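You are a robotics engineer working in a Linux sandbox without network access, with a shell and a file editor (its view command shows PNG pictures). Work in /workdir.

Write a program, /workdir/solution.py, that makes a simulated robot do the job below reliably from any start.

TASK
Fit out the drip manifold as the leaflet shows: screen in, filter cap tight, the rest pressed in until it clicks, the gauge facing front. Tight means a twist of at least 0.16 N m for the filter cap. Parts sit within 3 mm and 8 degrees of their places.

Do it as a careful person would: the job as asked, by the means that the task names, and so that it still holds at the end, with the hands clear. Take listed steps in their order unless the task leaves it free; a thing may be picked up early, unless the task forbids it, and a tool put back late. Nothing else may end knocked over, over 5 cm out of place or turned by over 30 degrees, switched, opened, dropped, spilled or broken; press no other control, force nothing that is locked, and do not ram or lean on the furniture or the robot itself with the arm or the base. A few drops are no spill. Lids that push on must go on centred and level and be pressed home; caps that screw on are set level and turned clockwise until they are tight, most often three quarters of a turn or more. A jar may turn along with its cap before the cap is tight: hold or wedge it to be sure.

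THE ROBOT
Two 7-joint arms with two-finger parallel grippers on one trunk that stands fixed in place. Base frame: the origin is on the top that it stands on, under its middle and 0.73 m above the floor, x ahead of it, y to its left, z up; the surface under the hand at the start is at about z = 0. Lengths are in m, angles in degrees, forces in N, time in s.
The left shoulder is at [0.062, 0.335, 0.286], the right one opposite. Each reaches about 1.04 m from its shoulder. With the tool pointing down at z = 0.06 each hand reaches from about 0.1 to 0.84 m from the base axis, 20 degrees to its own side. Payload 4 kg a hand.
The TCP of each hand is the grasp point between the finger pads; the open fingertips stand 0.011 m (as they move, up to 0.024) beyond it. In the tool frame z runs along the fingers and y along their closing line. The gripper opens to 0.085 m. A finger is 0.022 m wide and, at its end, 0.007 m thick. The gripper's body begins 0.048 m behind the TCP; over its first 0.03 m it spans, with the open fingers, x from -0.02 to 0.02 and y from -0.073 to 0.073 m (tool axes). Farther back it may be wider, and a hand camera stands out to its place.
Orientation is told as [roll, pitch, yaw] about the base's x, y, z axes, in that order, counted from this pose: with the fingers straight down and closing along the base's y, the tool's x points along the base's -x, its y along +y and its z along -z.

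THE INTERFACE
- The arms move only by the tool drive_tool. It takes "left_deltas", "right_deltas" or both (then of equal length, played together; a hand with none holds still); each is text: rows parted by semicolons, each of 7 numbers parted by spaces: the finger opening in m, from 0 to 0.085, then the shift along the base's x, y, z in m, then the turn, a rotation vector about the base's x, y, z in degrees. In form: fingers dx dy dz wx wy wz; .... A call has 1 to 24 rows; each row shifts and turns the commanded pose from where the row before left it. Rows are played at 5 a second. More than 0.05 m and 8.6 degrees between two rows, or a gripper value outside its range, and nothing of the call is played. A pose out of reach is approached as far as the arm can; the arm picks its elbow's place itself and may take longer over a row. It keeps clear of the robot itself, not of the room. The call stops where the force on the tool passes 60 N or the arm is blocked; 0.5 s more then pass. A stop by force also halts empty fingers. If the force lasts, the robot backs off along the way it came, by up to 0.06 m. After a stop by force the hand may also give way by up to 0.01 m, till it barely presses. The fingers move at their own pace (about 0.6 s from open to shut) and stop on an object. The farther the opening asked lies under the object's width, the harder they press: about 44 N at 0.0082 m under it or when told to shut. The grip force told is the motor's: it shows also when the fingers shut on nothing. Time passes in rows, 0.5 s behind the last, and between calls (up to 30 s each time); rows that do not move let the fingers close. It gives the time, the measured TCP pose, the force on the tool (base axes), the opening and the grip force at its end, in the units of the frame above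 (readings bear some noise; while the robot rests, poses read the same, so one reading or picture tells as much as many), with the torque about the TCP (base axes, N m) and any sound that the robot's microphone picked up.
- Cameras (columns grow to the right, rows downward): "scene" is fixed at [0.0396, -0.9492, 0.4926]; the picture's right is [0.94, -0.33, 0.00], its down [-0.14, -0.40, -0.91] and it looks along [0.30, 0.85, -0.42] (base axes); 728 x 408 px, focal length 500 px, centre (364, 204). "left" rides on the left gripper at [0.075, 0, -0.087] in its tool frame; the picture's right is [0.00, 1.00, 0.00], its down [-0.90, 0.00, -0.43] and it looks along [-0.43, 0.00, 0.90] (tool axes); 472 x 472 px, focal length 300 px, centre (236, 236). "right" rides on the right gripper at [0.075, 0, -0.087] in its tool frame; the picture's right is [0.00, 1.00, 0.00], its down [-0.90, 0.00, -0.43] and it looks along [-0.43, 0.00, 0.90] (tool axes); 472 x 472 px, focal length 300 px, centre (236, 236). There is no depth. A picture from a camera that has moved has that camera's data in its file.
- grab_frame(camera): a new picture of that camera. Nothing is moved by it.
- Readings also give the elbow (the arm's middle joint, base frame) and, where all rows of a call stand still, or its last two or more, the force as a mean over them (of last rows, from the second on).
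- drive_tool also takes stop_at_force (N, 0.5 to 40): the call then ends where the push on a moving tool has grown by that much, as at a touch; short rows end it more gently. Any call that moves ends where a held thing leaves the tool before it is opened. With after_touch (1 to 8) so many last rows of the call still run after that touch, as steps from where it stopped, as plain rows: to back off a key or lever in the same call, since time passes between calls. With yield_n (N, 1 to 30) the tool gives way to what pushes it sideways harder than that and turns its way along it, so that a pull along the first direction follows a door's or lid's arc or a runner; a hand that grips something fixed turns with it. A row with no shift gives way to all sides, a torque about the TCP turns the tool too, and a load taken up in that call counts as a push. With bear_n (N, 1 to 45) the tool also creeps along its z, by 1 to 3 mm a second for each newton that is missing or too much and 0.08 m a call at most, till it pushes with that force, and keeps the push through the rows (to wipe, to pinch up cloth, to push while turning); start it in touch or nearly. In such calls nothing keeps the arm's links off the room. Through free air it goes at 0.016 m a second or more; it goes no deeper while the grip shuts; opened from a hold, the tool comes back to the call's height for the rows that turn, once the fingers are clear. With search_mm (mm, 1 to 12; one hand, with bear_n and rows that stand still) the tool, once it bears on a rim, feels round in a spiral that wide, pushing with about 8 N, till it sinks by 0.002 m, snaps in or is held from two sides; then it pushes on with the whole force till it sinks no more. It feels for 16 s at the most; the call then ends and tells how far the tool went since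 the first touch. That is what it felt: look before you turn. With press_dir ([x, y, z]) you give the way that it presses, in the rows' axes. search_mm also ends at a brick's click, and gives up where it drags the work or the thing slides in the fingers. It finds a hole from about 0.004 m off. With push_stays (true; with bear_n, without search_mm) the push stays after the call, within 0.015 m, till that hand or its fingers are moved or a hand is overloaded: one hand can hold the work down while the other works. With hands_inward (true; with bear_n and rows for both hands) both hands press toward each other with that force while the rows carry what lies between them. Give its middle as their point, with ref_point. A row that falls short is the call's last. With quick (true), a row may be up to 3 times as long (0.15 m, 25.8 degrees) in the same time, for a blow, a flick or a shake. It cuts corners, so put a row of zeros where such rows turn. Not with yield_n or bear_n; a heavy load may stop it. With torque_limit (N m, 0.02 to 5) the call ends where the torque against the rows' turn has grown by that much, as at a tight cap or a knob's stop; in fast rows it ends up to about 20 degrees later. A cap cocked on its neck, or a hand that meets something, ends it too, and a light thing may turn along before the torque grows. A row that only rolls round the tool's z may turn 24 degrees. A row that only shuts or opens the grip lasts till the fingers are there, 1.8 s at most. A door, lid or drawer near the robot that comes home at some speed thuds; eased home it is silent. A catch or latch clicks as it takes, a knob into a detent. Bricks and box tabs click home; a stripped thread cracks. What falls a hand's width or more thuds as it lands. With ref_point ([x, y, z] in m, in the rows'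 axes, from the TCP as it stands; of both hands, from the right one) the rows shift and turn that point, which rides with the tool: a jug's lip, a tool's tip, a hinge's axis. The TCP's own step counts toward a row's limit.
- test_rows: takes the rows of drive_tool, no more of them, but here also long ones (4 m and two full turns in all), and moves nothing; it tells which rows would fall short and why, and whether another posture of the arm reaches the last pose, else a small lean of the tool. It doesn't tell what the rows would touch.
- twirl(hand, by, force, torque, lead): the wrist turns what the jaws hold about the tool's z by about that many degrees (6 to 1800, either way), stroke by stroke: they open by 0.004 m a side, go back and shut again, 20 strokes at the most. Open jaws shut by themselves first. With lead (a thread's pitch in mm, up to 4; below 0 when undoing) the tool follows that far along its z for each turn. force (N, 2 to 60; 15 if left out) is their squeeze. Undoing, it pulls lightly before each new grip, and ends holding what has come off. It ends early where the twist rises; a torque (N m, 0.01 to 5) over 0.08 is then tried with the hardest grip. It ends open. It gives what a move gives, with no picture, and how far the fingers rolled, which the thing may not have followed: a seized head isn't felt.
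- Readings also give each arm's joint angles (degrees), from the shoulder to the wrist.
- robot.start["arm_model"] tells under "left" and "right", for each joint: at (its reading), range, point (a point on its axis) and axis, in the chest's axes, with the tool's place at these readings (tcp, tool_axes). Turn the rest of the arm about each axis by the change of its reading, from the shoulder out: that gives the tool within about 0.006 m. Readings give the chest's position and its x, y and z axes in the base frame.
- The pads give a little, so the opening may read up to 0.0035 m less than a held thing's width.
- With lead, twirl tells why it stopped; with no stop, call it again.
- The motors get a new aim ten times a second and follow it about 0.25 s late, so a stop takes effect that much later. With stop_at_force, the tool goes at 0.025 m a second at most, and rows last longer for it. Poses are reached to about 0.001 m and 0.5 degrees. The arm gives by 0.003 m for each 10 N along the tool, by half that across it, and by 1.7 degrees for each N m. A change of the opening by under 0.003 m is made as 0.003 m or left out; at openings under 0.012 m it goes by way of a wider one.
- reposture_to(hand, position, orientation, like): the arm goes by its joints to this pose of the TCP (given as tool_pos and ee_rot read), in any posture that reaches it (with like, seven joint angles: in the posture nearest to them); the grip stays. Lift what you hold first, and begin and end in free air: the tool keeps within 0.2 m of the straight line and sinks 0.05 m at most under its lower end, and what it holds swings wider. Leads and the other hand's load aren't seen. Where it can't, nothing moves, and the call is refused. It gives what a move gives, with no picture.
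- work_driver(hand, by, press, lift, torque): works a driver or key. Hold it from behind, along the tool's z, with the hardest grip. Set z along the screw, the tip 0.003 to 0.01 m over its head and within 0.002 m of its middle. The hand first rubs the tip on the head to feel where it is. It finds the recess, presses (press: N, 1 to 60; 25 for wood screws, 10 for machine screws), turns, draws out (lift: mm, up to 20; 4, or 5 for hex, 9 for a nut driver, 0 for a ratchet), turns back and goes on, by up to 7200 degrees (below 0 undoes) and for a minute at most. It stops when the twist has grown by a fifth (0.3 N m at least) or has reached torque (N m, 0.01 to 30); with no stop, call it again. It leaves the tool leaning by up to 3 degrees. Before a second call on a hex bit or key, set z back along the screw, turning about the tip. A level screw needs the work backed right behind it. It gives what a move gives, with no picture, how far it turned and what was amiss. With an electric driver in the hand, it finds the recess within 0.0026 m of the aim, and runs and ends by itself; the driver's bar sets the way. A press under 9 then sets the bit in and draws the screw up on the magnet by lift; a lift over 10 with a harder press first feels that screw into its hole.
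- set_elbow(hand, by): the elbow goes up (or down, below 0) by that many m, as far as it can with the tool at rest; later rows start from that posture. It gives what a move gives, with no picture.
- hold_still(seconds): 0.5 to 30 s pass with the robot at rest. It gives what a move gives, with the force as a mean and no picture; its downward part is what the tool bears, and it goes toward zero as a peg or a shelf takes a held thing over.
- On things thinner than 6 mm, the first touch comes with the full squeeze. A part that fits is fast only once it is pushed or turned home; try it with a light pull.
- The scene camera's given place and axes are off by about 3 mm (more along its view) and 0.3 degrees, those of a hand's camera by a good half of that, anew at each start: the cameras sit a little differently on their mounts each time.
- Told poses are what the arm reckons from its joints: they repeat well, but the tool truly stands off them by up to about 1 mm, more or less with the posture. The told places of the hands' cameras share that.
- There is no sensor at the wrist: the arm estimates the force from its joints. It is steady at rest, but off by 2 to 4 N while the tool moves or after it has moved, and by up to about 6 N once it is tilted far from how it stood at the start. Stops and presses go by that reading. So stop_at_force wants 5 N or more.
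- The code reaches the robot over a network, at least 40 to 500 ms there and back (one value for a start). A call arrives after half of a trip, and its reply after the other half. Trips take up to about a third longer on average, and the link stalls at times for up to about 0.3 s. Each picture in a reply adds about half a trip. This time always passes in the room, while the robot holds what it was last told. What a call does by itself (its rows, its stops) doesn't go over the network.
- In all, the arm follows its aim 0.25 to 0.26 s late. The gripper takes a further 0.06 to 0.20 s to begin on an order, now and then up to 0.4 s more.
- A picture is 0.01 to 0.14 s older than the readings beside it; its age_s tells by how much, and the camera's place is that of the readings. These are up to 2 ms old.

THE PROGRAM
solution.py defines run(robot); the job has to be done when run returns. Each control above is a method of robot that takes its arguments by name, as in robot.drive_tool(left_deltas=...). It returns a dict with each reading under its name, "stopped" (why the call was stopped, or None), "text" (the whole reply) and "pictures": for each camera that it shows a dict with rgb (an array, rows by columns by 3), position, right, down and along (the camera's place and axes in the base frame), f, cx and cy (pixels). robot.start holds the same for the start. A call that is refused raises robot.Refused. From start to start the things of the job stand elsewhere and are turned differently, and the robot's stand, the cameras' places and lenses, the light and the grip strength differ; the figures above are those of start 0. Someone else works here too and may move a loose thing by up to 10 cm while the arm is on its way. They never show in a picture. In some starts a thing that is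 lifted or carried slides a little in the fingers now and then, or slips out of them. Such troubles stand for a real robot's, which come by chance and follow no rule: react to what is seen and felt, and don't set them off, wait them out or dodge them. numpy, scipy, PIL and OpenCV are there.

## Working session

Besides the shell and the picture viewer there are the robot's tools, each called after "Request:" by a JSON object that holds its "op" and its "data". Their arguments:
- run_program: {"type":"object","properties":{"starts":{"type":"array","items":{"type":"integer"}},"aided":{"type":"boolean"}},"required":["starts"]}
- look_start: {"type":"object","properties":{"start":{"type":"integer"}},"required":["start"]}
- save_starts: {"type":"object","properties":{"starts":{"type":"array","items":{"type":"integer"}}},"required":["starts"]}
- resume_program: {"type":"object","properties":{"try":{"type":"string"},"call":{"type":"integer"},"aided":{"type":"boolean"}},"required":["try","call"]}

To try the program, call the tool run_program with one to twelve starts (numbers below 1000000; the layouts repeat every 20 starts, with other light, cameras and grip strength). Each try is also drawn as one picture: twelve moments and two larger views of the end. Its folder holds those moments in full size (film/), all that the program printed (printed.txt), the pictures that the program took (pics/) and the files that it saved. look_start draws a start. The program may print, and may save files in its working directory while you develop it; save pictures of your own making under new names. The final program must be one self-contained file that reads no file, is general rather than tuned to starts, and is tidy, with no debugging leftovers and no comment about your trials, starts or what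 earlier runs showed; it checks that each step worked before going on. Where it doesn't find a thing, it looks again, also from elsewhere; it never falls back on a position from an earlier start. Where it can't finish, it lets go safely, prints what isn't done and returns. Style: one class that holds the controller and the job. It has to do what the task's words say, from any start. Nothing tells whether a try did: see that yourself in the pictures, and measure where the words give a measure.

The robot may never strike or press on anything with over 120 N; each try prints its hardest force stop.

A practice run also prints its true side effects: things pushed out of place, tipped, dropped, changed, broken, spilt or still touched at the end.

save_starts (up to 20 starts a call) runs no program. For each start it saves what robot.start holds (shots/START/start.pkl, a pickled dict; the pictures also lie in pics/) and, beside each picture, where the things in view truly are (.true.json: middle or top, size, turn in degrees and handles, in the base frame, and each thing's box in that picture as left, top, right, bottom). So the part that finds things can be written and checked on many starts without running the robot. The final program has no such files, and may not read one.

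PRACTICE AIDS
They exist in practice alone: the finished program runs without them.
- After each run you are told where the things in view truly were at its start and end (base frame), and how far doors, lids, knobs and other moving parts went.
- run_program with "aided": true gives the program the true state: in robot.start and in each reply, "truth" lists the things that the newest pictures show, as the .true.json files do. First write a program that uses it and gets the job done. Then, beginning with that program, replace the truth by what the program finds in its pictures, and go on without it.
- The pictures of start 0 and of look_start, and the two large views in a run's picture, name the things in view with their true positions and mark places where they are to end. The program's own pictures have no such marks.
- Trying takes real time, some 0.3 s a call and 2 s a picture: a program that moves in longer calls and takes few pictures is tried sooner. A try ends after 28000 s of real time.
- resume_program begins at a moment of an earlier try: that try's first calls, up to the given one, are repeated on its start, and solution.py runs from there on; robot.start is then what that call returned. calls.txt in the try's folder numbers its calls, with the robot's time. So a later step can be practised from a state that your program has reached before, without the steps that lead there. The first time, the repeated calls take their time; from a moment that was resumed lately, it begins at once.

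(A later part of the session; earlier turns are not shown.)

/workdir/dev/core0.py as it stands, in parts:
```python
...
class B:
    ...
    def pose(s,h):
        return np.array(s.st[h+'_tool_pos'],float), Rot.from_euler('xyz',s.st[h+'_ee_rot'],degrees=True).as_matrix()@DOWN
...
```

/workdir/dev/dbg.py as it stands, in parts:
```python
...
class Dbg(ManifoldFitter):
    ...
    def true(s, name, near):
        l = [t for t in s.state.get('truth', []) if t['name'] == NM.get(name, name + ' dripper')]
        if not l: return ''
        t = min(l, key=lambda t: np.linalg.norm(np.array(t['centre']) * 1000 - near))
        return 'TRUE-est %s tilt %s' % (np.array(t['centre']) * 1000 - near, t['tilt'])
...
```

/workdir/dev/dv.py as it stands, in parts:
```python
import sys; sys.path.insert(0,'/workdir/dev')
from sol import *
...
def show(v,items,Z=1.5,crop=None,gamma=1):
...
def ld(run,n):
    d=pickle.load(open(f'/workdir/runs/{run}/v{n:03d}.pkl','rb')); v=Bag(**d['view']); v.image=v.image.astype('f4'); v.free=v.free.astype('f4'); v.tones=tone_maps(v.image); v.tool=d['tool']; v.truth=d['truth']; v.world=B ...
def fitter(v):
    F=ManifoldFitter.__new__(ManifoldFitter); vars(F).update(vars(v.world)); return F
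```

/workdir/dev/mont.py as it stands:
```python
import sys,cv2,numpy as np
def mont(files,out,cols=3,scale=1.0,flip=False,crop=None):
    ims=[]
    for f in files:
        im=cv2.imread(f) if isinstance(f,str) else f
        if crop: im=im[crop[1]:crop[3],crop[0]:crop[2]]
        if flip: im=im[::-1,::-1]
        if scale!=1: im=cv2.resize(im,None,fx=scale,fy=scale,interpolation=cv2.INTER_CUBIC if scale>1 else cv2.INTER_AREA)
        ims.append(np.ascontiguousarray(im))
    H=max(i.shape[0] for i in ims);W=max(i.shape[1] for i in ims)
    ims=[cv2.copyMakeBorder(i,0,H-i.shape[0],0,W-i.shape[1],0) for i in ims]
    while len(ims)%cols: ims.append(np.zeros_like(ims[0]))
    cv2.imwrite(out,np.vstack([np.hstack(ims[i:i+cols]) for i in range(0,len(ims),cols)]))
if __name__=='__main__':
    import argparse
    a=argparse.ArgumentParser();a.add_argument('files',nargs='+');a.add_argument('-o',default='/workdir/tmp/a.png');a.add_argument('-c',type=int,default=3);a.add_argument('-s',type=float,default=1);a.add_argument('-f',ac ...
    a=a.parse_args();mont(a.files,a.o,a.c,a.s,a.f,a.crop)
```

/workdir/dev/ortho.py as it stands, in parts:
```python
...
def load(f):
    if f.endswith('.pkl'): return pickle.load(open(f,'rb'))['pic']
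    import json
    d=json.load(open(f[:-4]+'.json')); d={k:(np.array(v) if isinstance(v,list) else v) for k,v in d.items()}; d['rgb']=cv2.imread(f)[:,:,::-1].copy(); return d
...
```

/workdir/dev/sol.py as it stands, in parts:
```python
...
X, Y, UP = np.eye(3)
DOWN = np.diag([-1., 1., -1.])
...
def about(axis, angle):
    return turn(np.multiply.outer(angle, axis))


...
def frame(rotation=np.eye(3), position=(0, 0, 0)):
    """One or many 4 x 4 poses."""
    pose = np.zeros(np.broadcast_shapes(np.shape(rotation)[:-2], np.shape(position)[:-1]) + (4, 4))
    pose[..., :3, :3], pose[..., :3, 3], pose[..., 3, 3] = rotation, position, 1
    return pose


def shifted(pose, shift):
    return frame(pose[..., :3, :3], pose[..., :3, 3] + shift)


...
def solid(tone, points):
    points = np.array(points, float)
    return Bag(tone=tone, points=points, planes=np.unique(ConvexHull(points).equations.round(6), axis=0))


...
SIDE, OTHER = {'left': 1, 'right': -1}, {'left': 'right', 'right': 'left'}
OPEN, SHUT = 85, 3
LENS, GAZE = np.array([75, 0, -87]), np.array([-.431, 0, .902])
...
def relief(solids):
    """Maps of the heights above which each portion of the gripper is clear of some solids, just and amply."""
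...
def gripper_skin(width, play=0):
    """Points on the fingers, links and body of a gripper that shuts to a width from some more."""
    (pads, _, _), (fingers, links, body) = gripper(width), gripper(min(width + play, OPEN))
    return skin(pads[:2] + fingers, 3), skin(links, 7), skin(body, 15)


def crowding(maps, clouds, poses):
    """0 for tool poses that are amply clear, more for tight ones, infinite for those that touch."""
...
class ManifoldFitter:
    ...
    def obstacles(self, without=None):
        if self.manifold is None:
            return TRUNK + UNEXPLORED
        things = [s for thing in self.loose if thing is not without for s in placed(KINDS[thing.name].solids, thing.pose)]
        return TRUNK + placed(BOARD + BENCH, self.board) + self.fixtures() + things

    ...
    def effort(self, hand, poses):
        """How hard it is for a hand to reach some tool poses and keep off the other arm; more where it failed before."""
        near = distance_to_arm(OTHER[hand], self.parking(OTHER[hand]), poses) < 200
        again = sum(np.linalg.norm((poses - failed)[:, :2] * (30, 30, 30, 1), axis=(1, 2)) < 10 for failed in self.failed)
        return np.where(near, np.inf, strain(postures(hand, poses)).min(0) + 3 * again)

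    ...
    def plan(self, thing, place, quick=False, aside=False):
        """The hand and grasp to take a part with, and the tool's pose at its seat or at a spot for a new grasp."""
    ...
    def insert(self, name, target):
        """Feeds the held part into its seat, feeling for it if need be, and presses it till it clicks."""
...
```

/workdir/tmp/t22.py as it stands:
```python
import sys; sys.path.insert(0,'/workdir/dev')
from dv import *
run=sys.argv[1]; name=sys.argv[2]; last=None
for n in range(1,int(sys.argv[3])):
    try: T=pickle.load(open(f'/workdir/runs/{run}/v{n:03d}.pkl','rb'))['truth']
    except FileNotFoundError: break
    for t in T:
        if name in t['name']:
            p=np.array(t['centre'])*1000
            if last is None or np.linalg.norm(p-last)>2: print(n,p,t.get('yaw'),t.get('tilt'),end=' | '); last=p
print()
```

View /workdir/tmp/a.png

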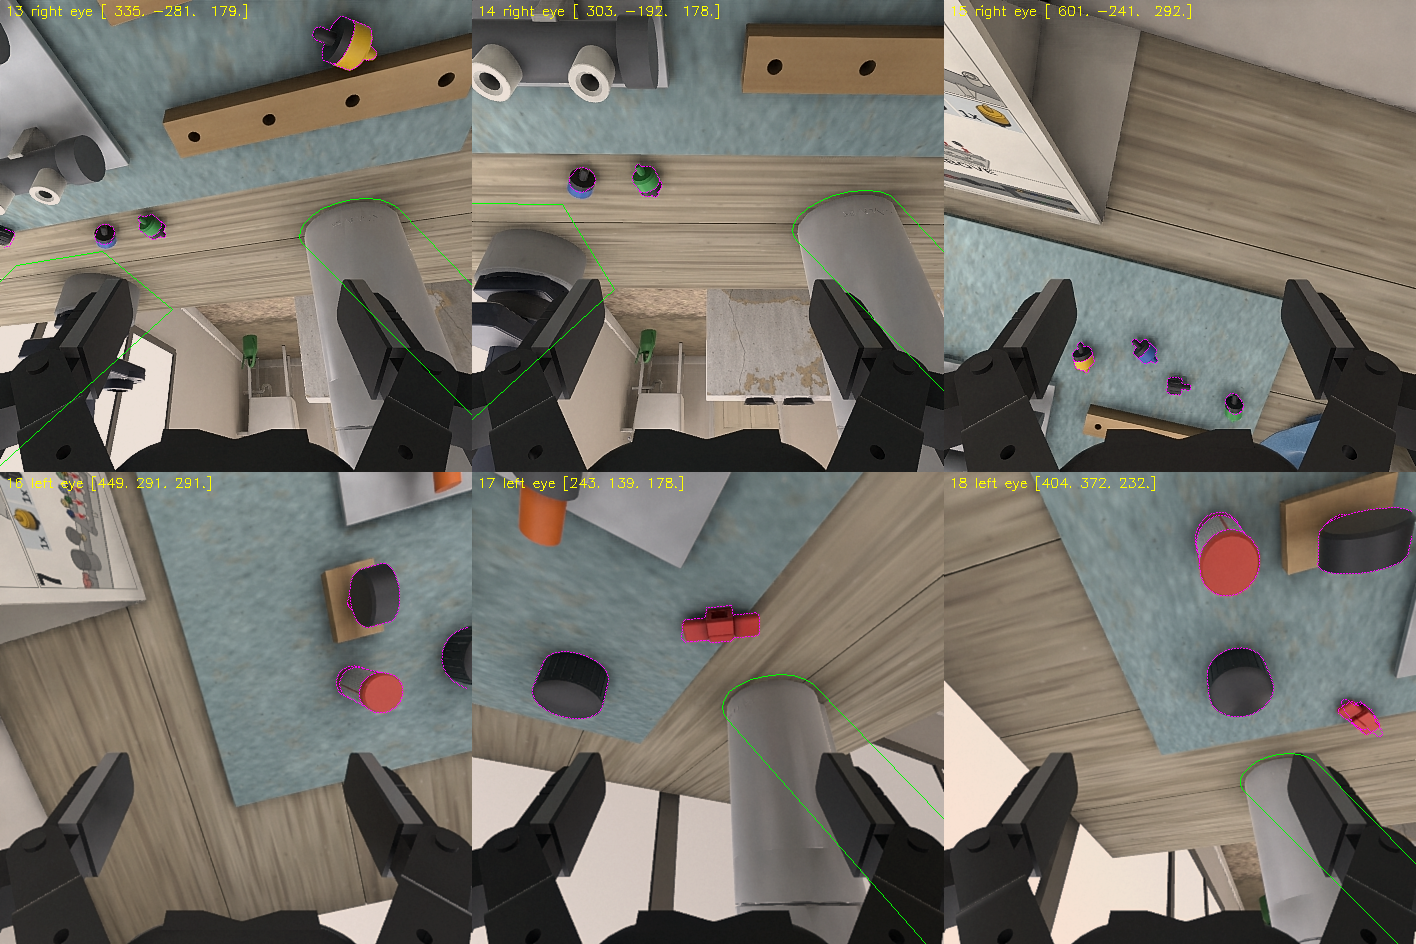

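```bash
cd /workdir; awk '$1>=545 && $1<=553' runs/022_start4/log.txt | sed -E 's/ +/ /g; s/\[ /[/g' | cut -c1-160; echo; python3 tmp/t22.py 022_start8 'green dripper' 200 | cut -c1-1500; awk '$1>=180 && $1<=262' runs/022_start8/log.txt | sed -E 's/ +/ /g; s/\[ /[/g' | grep -v "set_e" | cut -c1-190; grep "board \[" runs/022_start8/log.txt | cut -c1-80
```

```text
 545 1174 drive l {'bear_n': 30.680000000000003} p [254.8 -73.5 87.3] F [-1.1, 2.9, 30.2] w 18.9 g 47 ['heard: snap']
 547 1177 STEP stopper (138, -35)
 551 1185 v136 note
 551 1185 SETBACK RuntimeError: a place is out of reach
 552 1189 SETBACK RuntimeError: a place is out of reach
 553 1190 SETBACK RuntimeError: a place is out of reach

1 [ 178. -167.   10.] 41.0 90 | 1 [ 414. -361.   19.] 47.0 90 | 2 [ 178. -167.   10.] 41.0 90 | 2 [ 414. -361.   19.] 47.0 90 | 3 [ 178. -167.   10.] 41.0 90 | 3 [ 414. -361.   19.] 47.0 90 | 4 [ 178. -167.   10.] 41.0 90 | 4 [ 414. -361.   19.] 47.0 90 | 5 [ 178. -167.   10.] 41.0 90 | 5 [ 414. -361.   19.] 47.0 90 | 6 [ 178. -167.   10.] 41.0 90 | 6 [ 414. -361.   19.] 47.0 90 | 7 [ 178. -167.   10.] 41.0 90 | 7 [ 414. -361.   19.] 47.0 90 | 8 [ 178. -167.   10.] 41.0 90 | 8 [ 414. -361.   19.] 47.0 90 | 9 [ 178. -167.   10.] 41.0 90 | 9 [ 414. -361.   19.] 47.0 90 | 10 [ 178. -167.   10.] 41.0 90 | 10 [ 414. -361.   19.] 47.0 90 | 11 [ 178. -167.   10.] 41.0 90 | 11 [ 414. -361.   19.] 47.0 90 | 12 [ 178. -167.   10.] 41.0 90 | 12 [ 414. -361.   19.] 47.0 90 | 13 [ 178. -167.   10.] 41.0 90 | 13 [ 398. -351.   19.] 136.0 90 | 14 [ 178. -167.   10.] 41.0 90 | 14 [ 393. -355.   19.] 136.0 90 | 15 [ 178. -167.   10.] 41.0 90 | 15 [ 393. -355.   19.] 136.0 90 | 16 [ 178. -167.   10.] 41.0 90 | 16 [ 393. -355.   19.] 136.0 90 | 17 [ 178. -167.   10.] 41.0 90 | 17 [ 393. -355.   19.]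 136.0 90 | 18 [ 178. -167.   10.] 41.0 90 | 18 [ 387. -361.   19.] 136.0 90 | 19 [ 178. -167.   10.] 41.0 90 | 19 [ 387. -361.   19.] 136.0 90 | 20 [ 178. -167.   10.] 41.0 90 | 20 [ 387. -361.   19.] 136.0 90 | 21 [ 178. -167.   10.] 41.0 90 | 21 [ 383. -366.   19.] 136.0 90 | 22 [ 178. -167.   10.] 41.0 90 | 22 [ 382. -407.   18.] -41.0 90 | 23 [ 178. -167.   10.] 41.0 90 | 23 [ 382. -407.   18.] 
 183 445 drive l {'stop_at_force': 9} p [274.9 -411.3 51.7] F [-1.3, -0.1, 1.4] w 32.4 g 0 []
 185 448 v43 picked w 19.2 g 41 q [67. 60. -11. 56. 4. 40. 14.]
 187 451 v44 line fit [-0.9 -0.3 -0.2] 1deg s0.46 TRUE-est [-1.1 -0.2 0.5] tilt 0 corr [0.9 0.6 0.2] z 97.1 q [23. 53. -38. 77. 5. 62. 97.]
 189 455 drive l {'stop_at_force': 6} p [364.1 -118.2 101.5] F [-0.7, 0.0, 1.9] w 19.2 g 41 []
 190 456 drive l {'stop_at_force': 7} p [364.1 -118.2 97. ] F [-0.3, 0.2, 4.9] w 19.2 g 41 []
 191 458 drive l {'bear_n': 26.52} p [364.4 -117.6 95.9] F [-4.3, 6.9, 26.9] w 19.2 g 41 ['heard: snap']
 193 461 STEP green (138, 35)
 198 468 v46 note gre[179 -167 10] sto[234 -120 17]
 198 468 plan green [178.5 -167.2 9.5] axis [-7. -7. 0.] t0.83 e0.99 TRUE-est [-0.5 0.2 0.5] tilt 90 | left cost 3.3 w 19 lean 15 15 [479. -1.3 37.2] 0.9s
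 200 472 SETBACK RuntimeError: the green is no longer where it was
 205 478 v49 note sto[234 -119 17] gre[157 -110 10]
 205 478 plan green [157. -109.5 9.5] axis [9. 5. 0.] t0.53 e0.98 TRUE-est [1. 0.5 0.5] tilt 90 | left cost 2.8 w 19 lean 0 0 [476. 60.7 35.2] 0.8s
 207 482 SETBACK RuntimeError: the green is no longer where it was
 213 495 v52 note sto[233 -119 17] gre[182 -94 10]
 213 495 plan green [181.9 -94.4 9.6] axis [9. 5. 0.] t0.65 e0.86 TRUE-est [2.1 0.4 0.4] tilt 90 | left cost 3.1 w 19 lean 0 0 [478. 58.3 35.2] 0.8s
 217 506 SETBACK RuntimeError: the green is no longer where it was
 223 514 v55 note gre[180 -25 10] sto[233 -120 17]
 223 514 plan green [179.7 -24.5 9.5] axis [9. 5. 0.] t0.52 e0.94 TRUE-est [1.3 0.5 0.5] tilt 90 | left cost 2.8 w 19 lean 0 0 [477.8 57.2 35.2] 0.7s
 226 523 SETBACK RuntimeError: the green is no longer where it was
 232 531 v58 note sto[233 -120 17]
 232 531 SEARCH ['green'] 1241
 237 545 v59 note sto[233 -120 17] gre[179 83 9]
 237 545 searched [] 1107
 242 552 v61 note gre[185 88 6]
 242 552 shove green [184.7 88. 5.9] ('right', array([0., 20., 0.]), array([184.7, 51.3, 30. ])) 4.1s
 245 562 drive r {'stop_at_force': 9} p [184.6 51.2 30. ] F [1.1, 1.9, 1.3] w 2.7 g 0 []
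 246 564 drive r {'stop_at_force': 10} p [184.3 89.2 30.5] F [0.9, 0.1, -0.6] w 2.7 g 0 []
 251 572 v63 note gre[382 -407 19] blu[330 -373 19]
 251 572 plan green [382.4 -406.7 18.6] axis [-7. -7. 0.] t0.86 e0.85 TRUE-est [-0.4 -0.3 -0.6] tilt 90 | right cost 6.4 w 27 skew lean 0 0 [459.8 -375.7 35.8] 0.6s
 256 583 drive r {'stop_at_force': 9} p [387.3 -406.5 36.4] F [1.5, 1.6, 1.0] w 39.9 g 0 []
 258 586 v64 picked w 23.1 g 41 q [-27. 30. -18. 125. 19. 28. -2.]
 260 591 drive r {'stop_at_force': 7} p [460.1 -376.4 36.8] F [1.6, 0.3, 1.7] w 23.1 g 41 []
  24    41 board [374.8 -19.9] man [324.8 -20.7   1. ] [ -0.1  -0.  -90.1] {'lef
```

```bash
cd /workdir; cat > tmp/t32.py <<'E'
import sys,pickle,re,numpy as np
run,name,a,b=sys.argv[1],sys.argv[2],int(sys.argv[3]),int(sys.argv[4]); ex=eval(sys.argv[5]) if len(sys.argv)>5 else []
T=[l.split() for l in open(f'/workdir/runs/{run}/calls.txt') if 'grab_frame' in l]
last=None
for n in range(a,b+1):
    try: d=pickle.load(open(f'/workdir/runs/{run}/v{n:03d}.pkl','rb'))
    except: break
    o=[(tuple(int(round(x*1000)) for x in t['centre']),t['yaw'],t['tilt']) for t in d['truth'] if t['name']==name and t['centre'][2]<.06]
    o=[x for x in o if all(np.hypot(x[0][0]-e[0],x[0][1]-e[1])>40 for e in ex)]
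    if o!=last: print(n,' '.join(T[n-1][:3])[:24],o,'tool',d['tool'][:3,3].round())
    last=o
E
head -3 runs/022_start8/calls.txt | cut -c1-150; python3 tmp/t32.py 022_start8 'green dripper' 40 200 '[(382,-407)]' | head -40
```

```text
1 1.4 s set_elbow
2 4.0 s drive_tool
3 6.5 s set_elbow
40 167 416.4 s [((178, -167, 10), 41.0, 90)] tool [358. -84. 118.]
47 200 472.6 s [((149, -115, 10), -59.0, 90)] tool [ 178. -167.   70.]
48 203 477.0 s [((156, -111, 10), -59.0, 90)] tool [ 210. -212.  117.]
49 205 478.5 s [((158, -109, 10), -59.0, 90)] tool [ 155. -117.  118.]
50 207 482.1 s [((164, -106, 10), -59.0, 90)] tool [ 160. -108.   69.]
51 211 493.5 s [((181, -95, 10), -59.0, 90)] tool [174. -54. 117.]
52 213 495.0 s [((184, -94, 10), -59.0, 90)] tool [ 175. -165.  116.]
53 217 506.6 s [((185, -57, 10), 121.0, 90)] tool [178. -97.  68.]
54 221 512.3 s [((178, -26, 10), -59.0, 90)] tool [ 234. -128.  114.]
55 223 514.5 s [((181, -24, 10), -59.0, 90)] tool [180. -33. 114.]
56 226 523.0 s [((178, 10, 10), 121.0, 90)] tool [182. -24.  68.]
57 230 529.1 s [((188, 16, 10), 121.0, 90)] tool [183.  33. 117.]
58 232 531.3 s [((176, 41, 10), -59.0, 90)] tool [210. -72. 117.]
59 237 545.5 s [((180, 83, 10), 121.0, 90)] tool [234. -23. 186.]
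60 240 549.4 s [((186, 86, 10), 121.0, 90)] tool [210.  35. 116.]
61 242 551.6 s [((187, 93, 10), 121.0, 90)] tool [182. 142. 116.]
62 249 570.6 s [((187, 158, 10), 121.0, 90)] tool [ 329. -390.  126.]
63 251 572.2 s [((189, 160, 10), 121.0, 90)] tool [ 436. -417.  126.]
64 254 579.4 s [((184, 192, 10), -59.0, 90)] tool [ 388. -406.   77.]
65 265 598.6 s [((181, 262, 10), -59.0, 90), ((444, -380, 19), 165.0, 90)] tool [ 437. -329.  127.]
66 267 600.2 s [((184, 263, 10), -59.0, 90), ((444, -380, 19), 165.0, 90)] tool [ 465. -435.  127.]
67 269 604.4 s [((186, 274, 10), -59.0, 90), ((443, -381, 19), 165.0, 90)] tool [ 441. -391.   79.]
68 275 615.6 s [((177, 326, 10), -59.0, 90)] tool [ 377. -168.  108.]
69 283 630.9 s [((182, 370, 10), 121.0, 90)] tool [ 481. -190.  125.]
70 285 632.4 s [((184, 371, 10), 121.0, 90)] tool [ 425. -284.  126.]
71 287 636.5 s [((179, 393, 10), -59.0, 90)] tool [ 451. -239.   76.]
72 298 655.7 s [((188, 445, 10), 121.0, 90)] tool [ 520. -292.  125.]
73 300 657.2 s [((190, 446, 10), 121.0, 90)] tool [ 424. -236.  126.]
74 302 661.2 s [((196, 450, 10), 121.0, 90)] tool [ 475. -277.   78.]
75 309 674.0 s [((216, 462, 10), 121.0, 90)] tool [ 360. -216.  109.]
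76 317 705.2 s [((263, 491, 10), 121.0, 90)] tool [ 360. -325.  125.]
77 319 706.8 s [((266, 492, 10), 121.0, 90)] tool [ 330. -431.  126.]
78 321 710.1 s [((271, 495, 10), 121.0, 90)] tool [ 327. -374.   80.]
79 332 733.6 s [((307, 517, 10), 121.0, 90)] tool [ 489. -308.  123.]
80 334 735.2 s [((309, 519, 10), 121.0, 90)] tool [ 393. -362.  124.]
81 336 738.3 s [((314, 522, 10), 121.0, 90)] tool [ 447. -348.   77.]
82 342 748.9 s [((330, 531, 10), 121.0, 90)] tool [306. -87. 112.]
83 350 762.1 s [((350, 544, 10), 121.0, 90)] tool [177.  37. 105.]
84 352 763.6 s [((352, 545, 10), 121.0, 90)] tool [255. 116. 104.]
85 355 766.1 s [((356, 547, 10), 121.0, 90)] tool [259.  72. 168.]
```

```bash
cd /workdir; python3 - <<'E'
import json
for i in range(20):
    th={}
    for c in ['scene','left','right']:
        for t in json.load(open(f'/workdir/shots/{i}/pics/000_{c}.true.json'))['things']: th[t['name']]=t
    b=th['manifold work board']; l=th.get('manifold leaflet')
    print(i,[round(x*1000) for x in b['centre'][:2]],l and ([round((x-y)*1000) for x,y in zip(l['centre'],b['centre'])],l['size'],l['yaw'],l['tilt']),end=' | ' if i%2==0 else '\n')
E
python3 tmp/t32.py 022_start13 'green dripper' 80 200 | tail -12 | cut -c1-150; awk '$1>=468 && $1<=516' runs/022_start13/log.txt | sed -E 's/ +/ /g; s/\[ /[/g' | grep -v "set_e" | cut -c1-170
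```

```text
0 [375, -70] ([279, -24, 126], [0.42, 0.174, 0.275], -91.0, 0) | 1 [375, -70] ([273, 0, 126], [0.42, 0.174, 0.275], -90.0, 0)
2 [375, 30] ([273, 0, 126], [0.42, 0.174, 0.275], -90.0, 0) | 3 [375, -70] ([277, 25, 126], [0.42, 0.174, 0.275], -90.0, 0)
4 [325, 30] ([283, 1, 126], [0.42, 0.174, 0.275], -90.0, 0) | 5 [375, -70] ([273, 0, 126], [0.42, 0.174, 0.275], -90.0, 0)
6 [375, 130] ([279, -7, 126], [0.42, 0.174, 0.275], -90.0, 0) | 7 [375, -70] ([284, 1, 126], [0.42, 0.174, 0.275], -90.0, 0)
8 [375, -20] ([273, 0, 126], [0.42, 0.174, 0.275], -90.0, 0) | 9 [375, 30] ([284, 6, 126], [0.42, 0.174, 0.275], -90.0, 0)
10 [325, 130] ([273, 0, 126], [0.42, 0.174, 0.275], -90.0, 0) | 11 [325, 80] ([277, -28, 126], [0.42, 0.174, 0.275], -89.0, 0)
12 [375, 80] ([280, -19, 126], [0.42, 0.174, 0.275], -89.0, 0) | 13 [375, 80] ([277, -16, 126], [0.42, 0.174, 0.275], -89.0, 0)
14 [375, 80] ([285, 15, 126], [0.42, 0.174, 0.275], -90.0, 0) | 15 [325, 80] ([277, -37, 126], [0.42, 0.174, 0.275], -90.0, 0)
16 [375, 80] ([273, 0, 126], [0.42, 0.174, 0.275], -90.0, 0) | 17 [375, 130] ([279, -20, 126], [0.42, 0.174, 0.275], -89.0, 0)
18 [375, 30] ([283, 13, 126], [0.42, 0.174, 0.275], -90.0, 0) | 19 [375, 30] ([282, 68, 126], [0.42, 0.174, 0.275], -90.0, 0)
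80 316 756.7 s [((177, -111, 10), 162.0, 90), ((402, -79, 18), 33.0, 90)] tool [ 97. 612. 140.]
91 362 853.9 s [((472, -126, 18), 120.0, 90), ((402, -79, 18), 33.0, 90)] tool [ 432. -100.  127.]
94 378 889.2 s [((555, -86, 12), -78.0, 127), ((402, -79, 18), 33.0, 90)] tool [ 468. -123.  192.]
98 397 924.6 s [((555, -86, 12), -78.0, 127), ((474, 12, 18), 167.0, 90)] tool [424.  32. 128.]
101 408 943.2 s [((555, -86, 12), -78.0, 127)] tool [377. -67. 105.]
115 480 1092.8 s [((556, -95, 9), 12.0, 90)] tool [ 501. -380.  120.]
122 504 1148.9 s [((565, -165, 9), 28.0, 90)] tool [ 558. -300.  101.]
 472 1066 v114 note gre[555 -87 11]
 472 1066 shove green [554.8 -87.5 11.3] ('right', array([1., -280., 0.]), array([536.5, -62.8, 36.2])) 1.1s
 474 1073 drive r {'stop_at_force': 9} p [536.3 -63.4 36.3] F [0.7, -1.7, -1.3] w 2.9 g 0 []
 475 1078 drive r {'stop_at_force': 10} p [536.2 -184.1 36.7] F [-1.0, -1.4, 0.9] w 2.9 g 0 []
 476 1084 drive r {'stop_at_force': 10} p [536. -304. 36.3] F [-1.1, -1.8, -1.0] w 2.9 g 0 []
 477 1086 drive r {'stop_at_force': 10} p [536.7 -349.3 36.3] F [0.6, -2.8, -0.4] w 2.9 g 0 []
 482 1095 v116 note
 482 1095 SEARCH ['green'] 1243
 484 1097 v117 note
 486 1100 v118 note sto[402 -176 17]
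 488 1103 v119 note gre[556 -97 10]
 488 1103 searched [] 966
 493 1109 v121 note gre[556 -97 10]
 493 1109 shove green [556. -97. 9.5] ('left', array([-0., -280., 0.]), array([539. , -55. , 35.6])) 2.0s
 498 1130 drive l {'stop_at_force': 9} p [539.2 -54.6 34.7] F [1.4, 0.3, 1.3] w 3.2 g 0 []
 499 1135 drive l {'stop_at_force': 10} p [539.2 -174. 34.1] F [0.7, 0.1, -0.5] w 3.2 g 0 []
 500 1140 drive l {'stop_at_force': 10} p [539.9 -294.1 34.6] F [2.3, -1.9, -0.7] w 3.2 g 0 []
 501 1144 drive l {'stop_at_force': 10} p [540.2 -354. 34.8] F [1.4, -2.1, -1.6] w 3.2 g 0 []
 506 1150 v123 note
 506 1150 SEARCH ['green'] 1243
 509 1161 v124 note
 512 1165 v125 note gre[565 -167 9] sto[402 -176 17]
 512 1165 searched [] 1040
 516 1169 v127 note gre[565 -167 9] sto[401 -176 17]
 516 1169 shove green [564.9 -166.5 9.5] None 3.9s
 516 1169 plan green [564.9 -166.5 9.5] axis [-5. 9. 0.] t0.79 e0.94 TRUE-est [0.1 1.5 -0.5] tilt 90 | left cost inf w 19 lean 0 90 seats 0.2s
 516 1169 SETBACK LookupError: the green cannot be grasped where it is
```

```bash
cd /workdir; cat > tmp/t33.py <<'E'
import sys; sys.path.insert(0,'/workdir/dev')
from dv import *
ims=[]
for run,n in [a.split(':') for a in sys.argv[1:]]:
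    v=ld(run,int(n)); L=[t for m in range(1,int(n)+1) for t in pickle.load(open(f'/workdir/runs/{run}/v{m:03d}.pkl','rb'))['truth'] if t['name']=='manifold leaflet'][-1]
    P=frame(about(UP,L['yaw']+90),np.array(L['centre'])*(1000,1000,0))
    S=[solid('white',[(x,y,z) for y in (-210,210) for x,z in ((-87,0),(87,0),(72,275))])]
    im=show(v,[(S,P)],1.4); cv2.putText(im,f'{run} {n}',(5,15),0,.45,(0,255,255),1); ims.append(im)
mont(ims,'/workdir/tmp/a.png',2)
E
python3 tmp/t33.py 022_start13:114 022_start13:127 022_start13:2 022_start13:3
```

```text
(no output)
```

View /workdir/tmp/a.png

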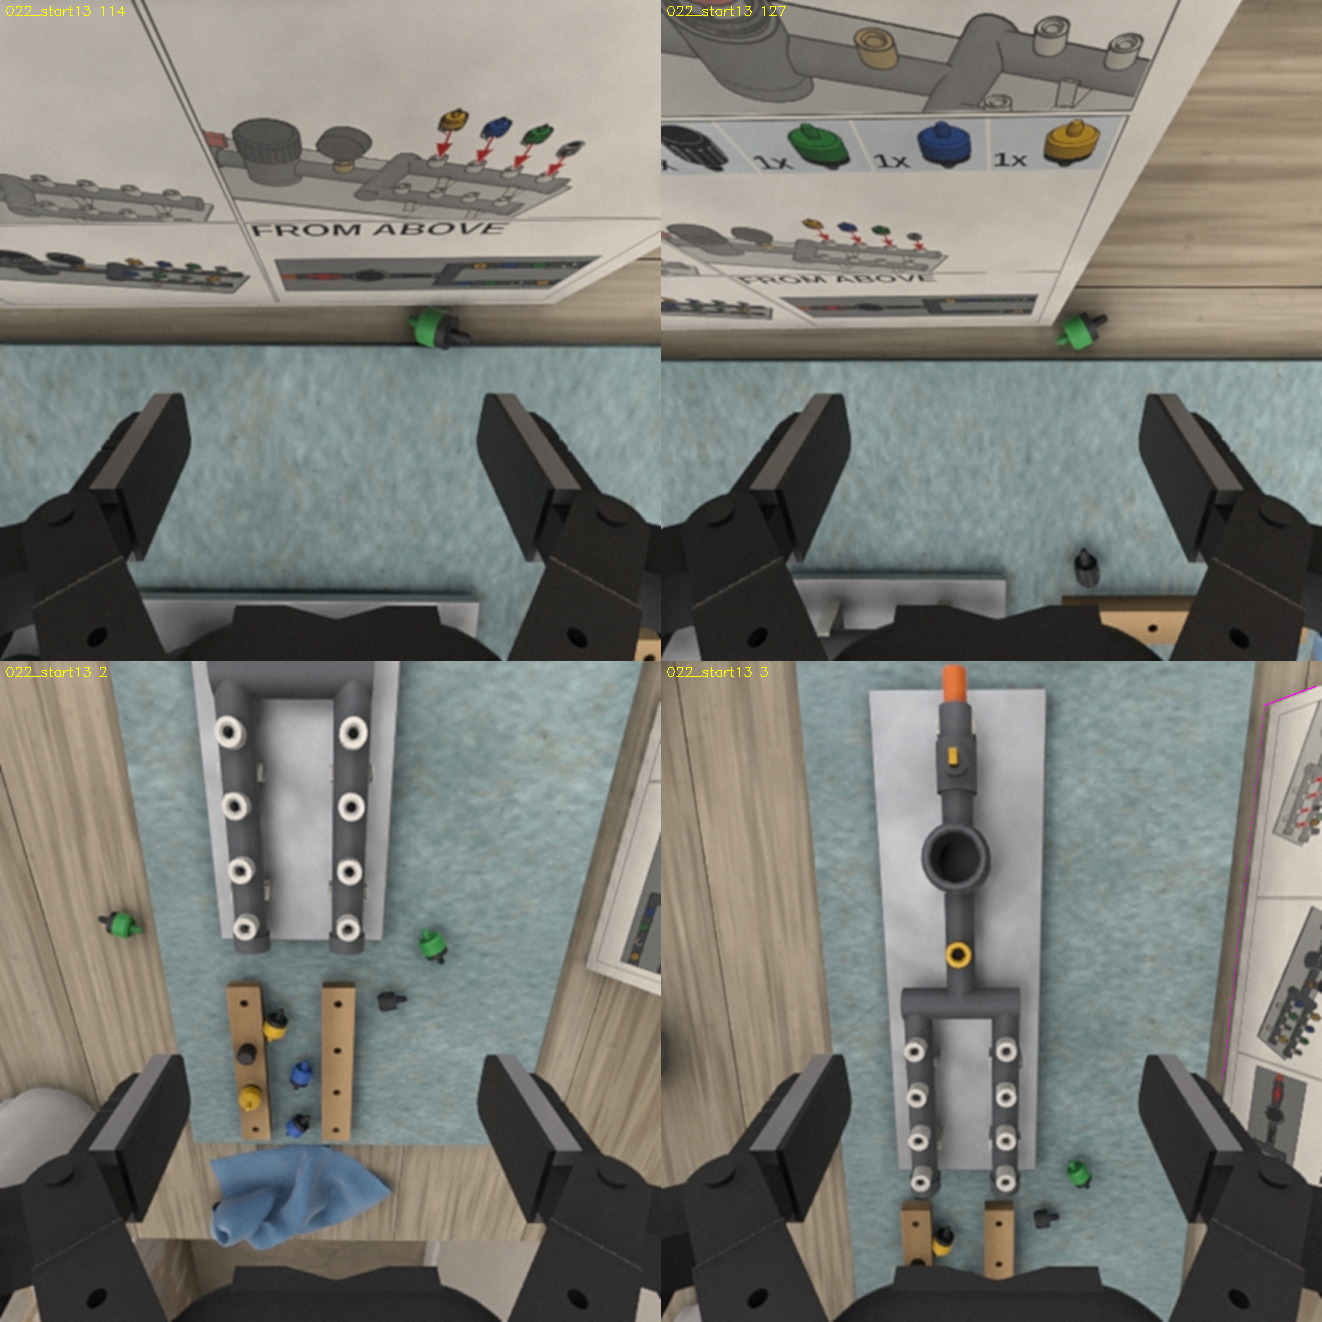

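```bash
cd /workdir; cat > tmp/t34.py <<'E'
import sys; sys.path.insert(0,'/workdir/dev')
from dv import *
for n in (135,137):
  v=ld('022_start4',n); F=fitter(v)
  for t in F.loose:
    p=F.plan(t,(138,-35),quick=True); print(n,t.name,t.pose[:3,3].round(),t.pose[:3,2].round(1),p.hand,p.cost)
point=np.array([166,-3,17.])
for hand in SIDE:
    yaw, lean, extra = np.array(list(product(range(0,360,15), (-30, -15, 0, 12, 25, 40), (0, 40, 90))), float).T
    rotations = about(UP, yaw) @ about(Y, lean) @ DOWN
    poses = frame(rotations, point - np.einsum('nij,nj->ni', rotations, LENS + np.outer(215 + extra, GAZE)))
    maps=relief(F.obstacles()); c=0
    for offset in (-55,55):
        aside = poses @ frame(position=offset * Y); c=c+F.effort(hand, aside) + 4 * crowding(maps, gripper_skin(OPEN), shifted(aside, -10 * UP))
    print(hand,np.isfinite(c).sum(),c.min())
E
python3 tmp/t34.py; awk '$1>=553' runs/022_start4/log.txt | sed -E 's/ +/ /g; s/\[ /[/g' | grep -v "set_e\|out of reach\|drive" | cut -c1-130 | head -20
```

```text
135 stopper [615. 635.   8.] [ 1. -0.  0.] left inf
135 stopper [ 62. 636.   7.] [-0.7  0.7  0.2] left inf
135 stopper [157.   4.   8.] [-0.9 -0.5  0. ] left inf
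135 yellow [ 250. -356.   19.] [-0.5 -0.8  0. ] left inf
137 stopper [ 62. 636.   7.] [-0.7  0.7  0.2] left inf
137 stopper [157.   4.   8.] [-0.9 -0.5  0. ] left inf
137 yellow [ 250. -356.   19.] [-0.5 -0.8  0. ] left inf
left 67 0.0
right 60 0.0
 565 1210 STEP yellow (176, -35)
 572 1221 v138 note yel[252 -356 19]
 572 1221 shove yellow [251.7 -355.9 18.5] ('right', array([13.4, 32.3, 0. ]), array([253.2, -383.6, 44.6])) 1.6s
 584 1252 v140 note yel[251 -339 19]
 584 1252 shove yellow [250.9 -338.8 18.6] ('left', array([13.4, 32.3, 0. ]), array([256.2, -357.3, 41.6])) 1.3s
 593 1270 v142 note yel[256 -311 19]
 593 1270 plan yellow [256.3 -311.3 18.6] axis [1. -10. 0.] t0.87 e0.90 TRUE-est [0.7 0.3 -0.6] tilt 90 | left cost 3.0 w 34 lean 
 599 1281 v143 picked w 33.9 g 36 q [78. 63. 18. 48. -17. 71. 108.]
 609 1298 v145 note yel[405 -231 19]
 609 1298 plan yellow [404.6 -231.4 18.5] axis [5. 9. 0.] t0.79 e0.96 TRUE-est [0.4 0.4 -0.5] tilt 90 | left cost 1.2 w 19 lean 45
 616 1310 v146 picked w 18.9 g 47 q [22. 64. -32. 75. -25. 42. 102.]
 618 1315 v147 line fit [0. -0.3 -0.3] 1deg s0.90 TRUE-est [-0.6 0.5 -0.7] tilt 0 corr [0.3 0.8 0.1] z 86.4 q [51. 60. 4. 61. -35.
 624 1326 STEP stopper (138, -35)
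 638 1350 STEP stopper (138, -35)
 652 1372 SETBACK NoneType: None
 653 1372 END
```

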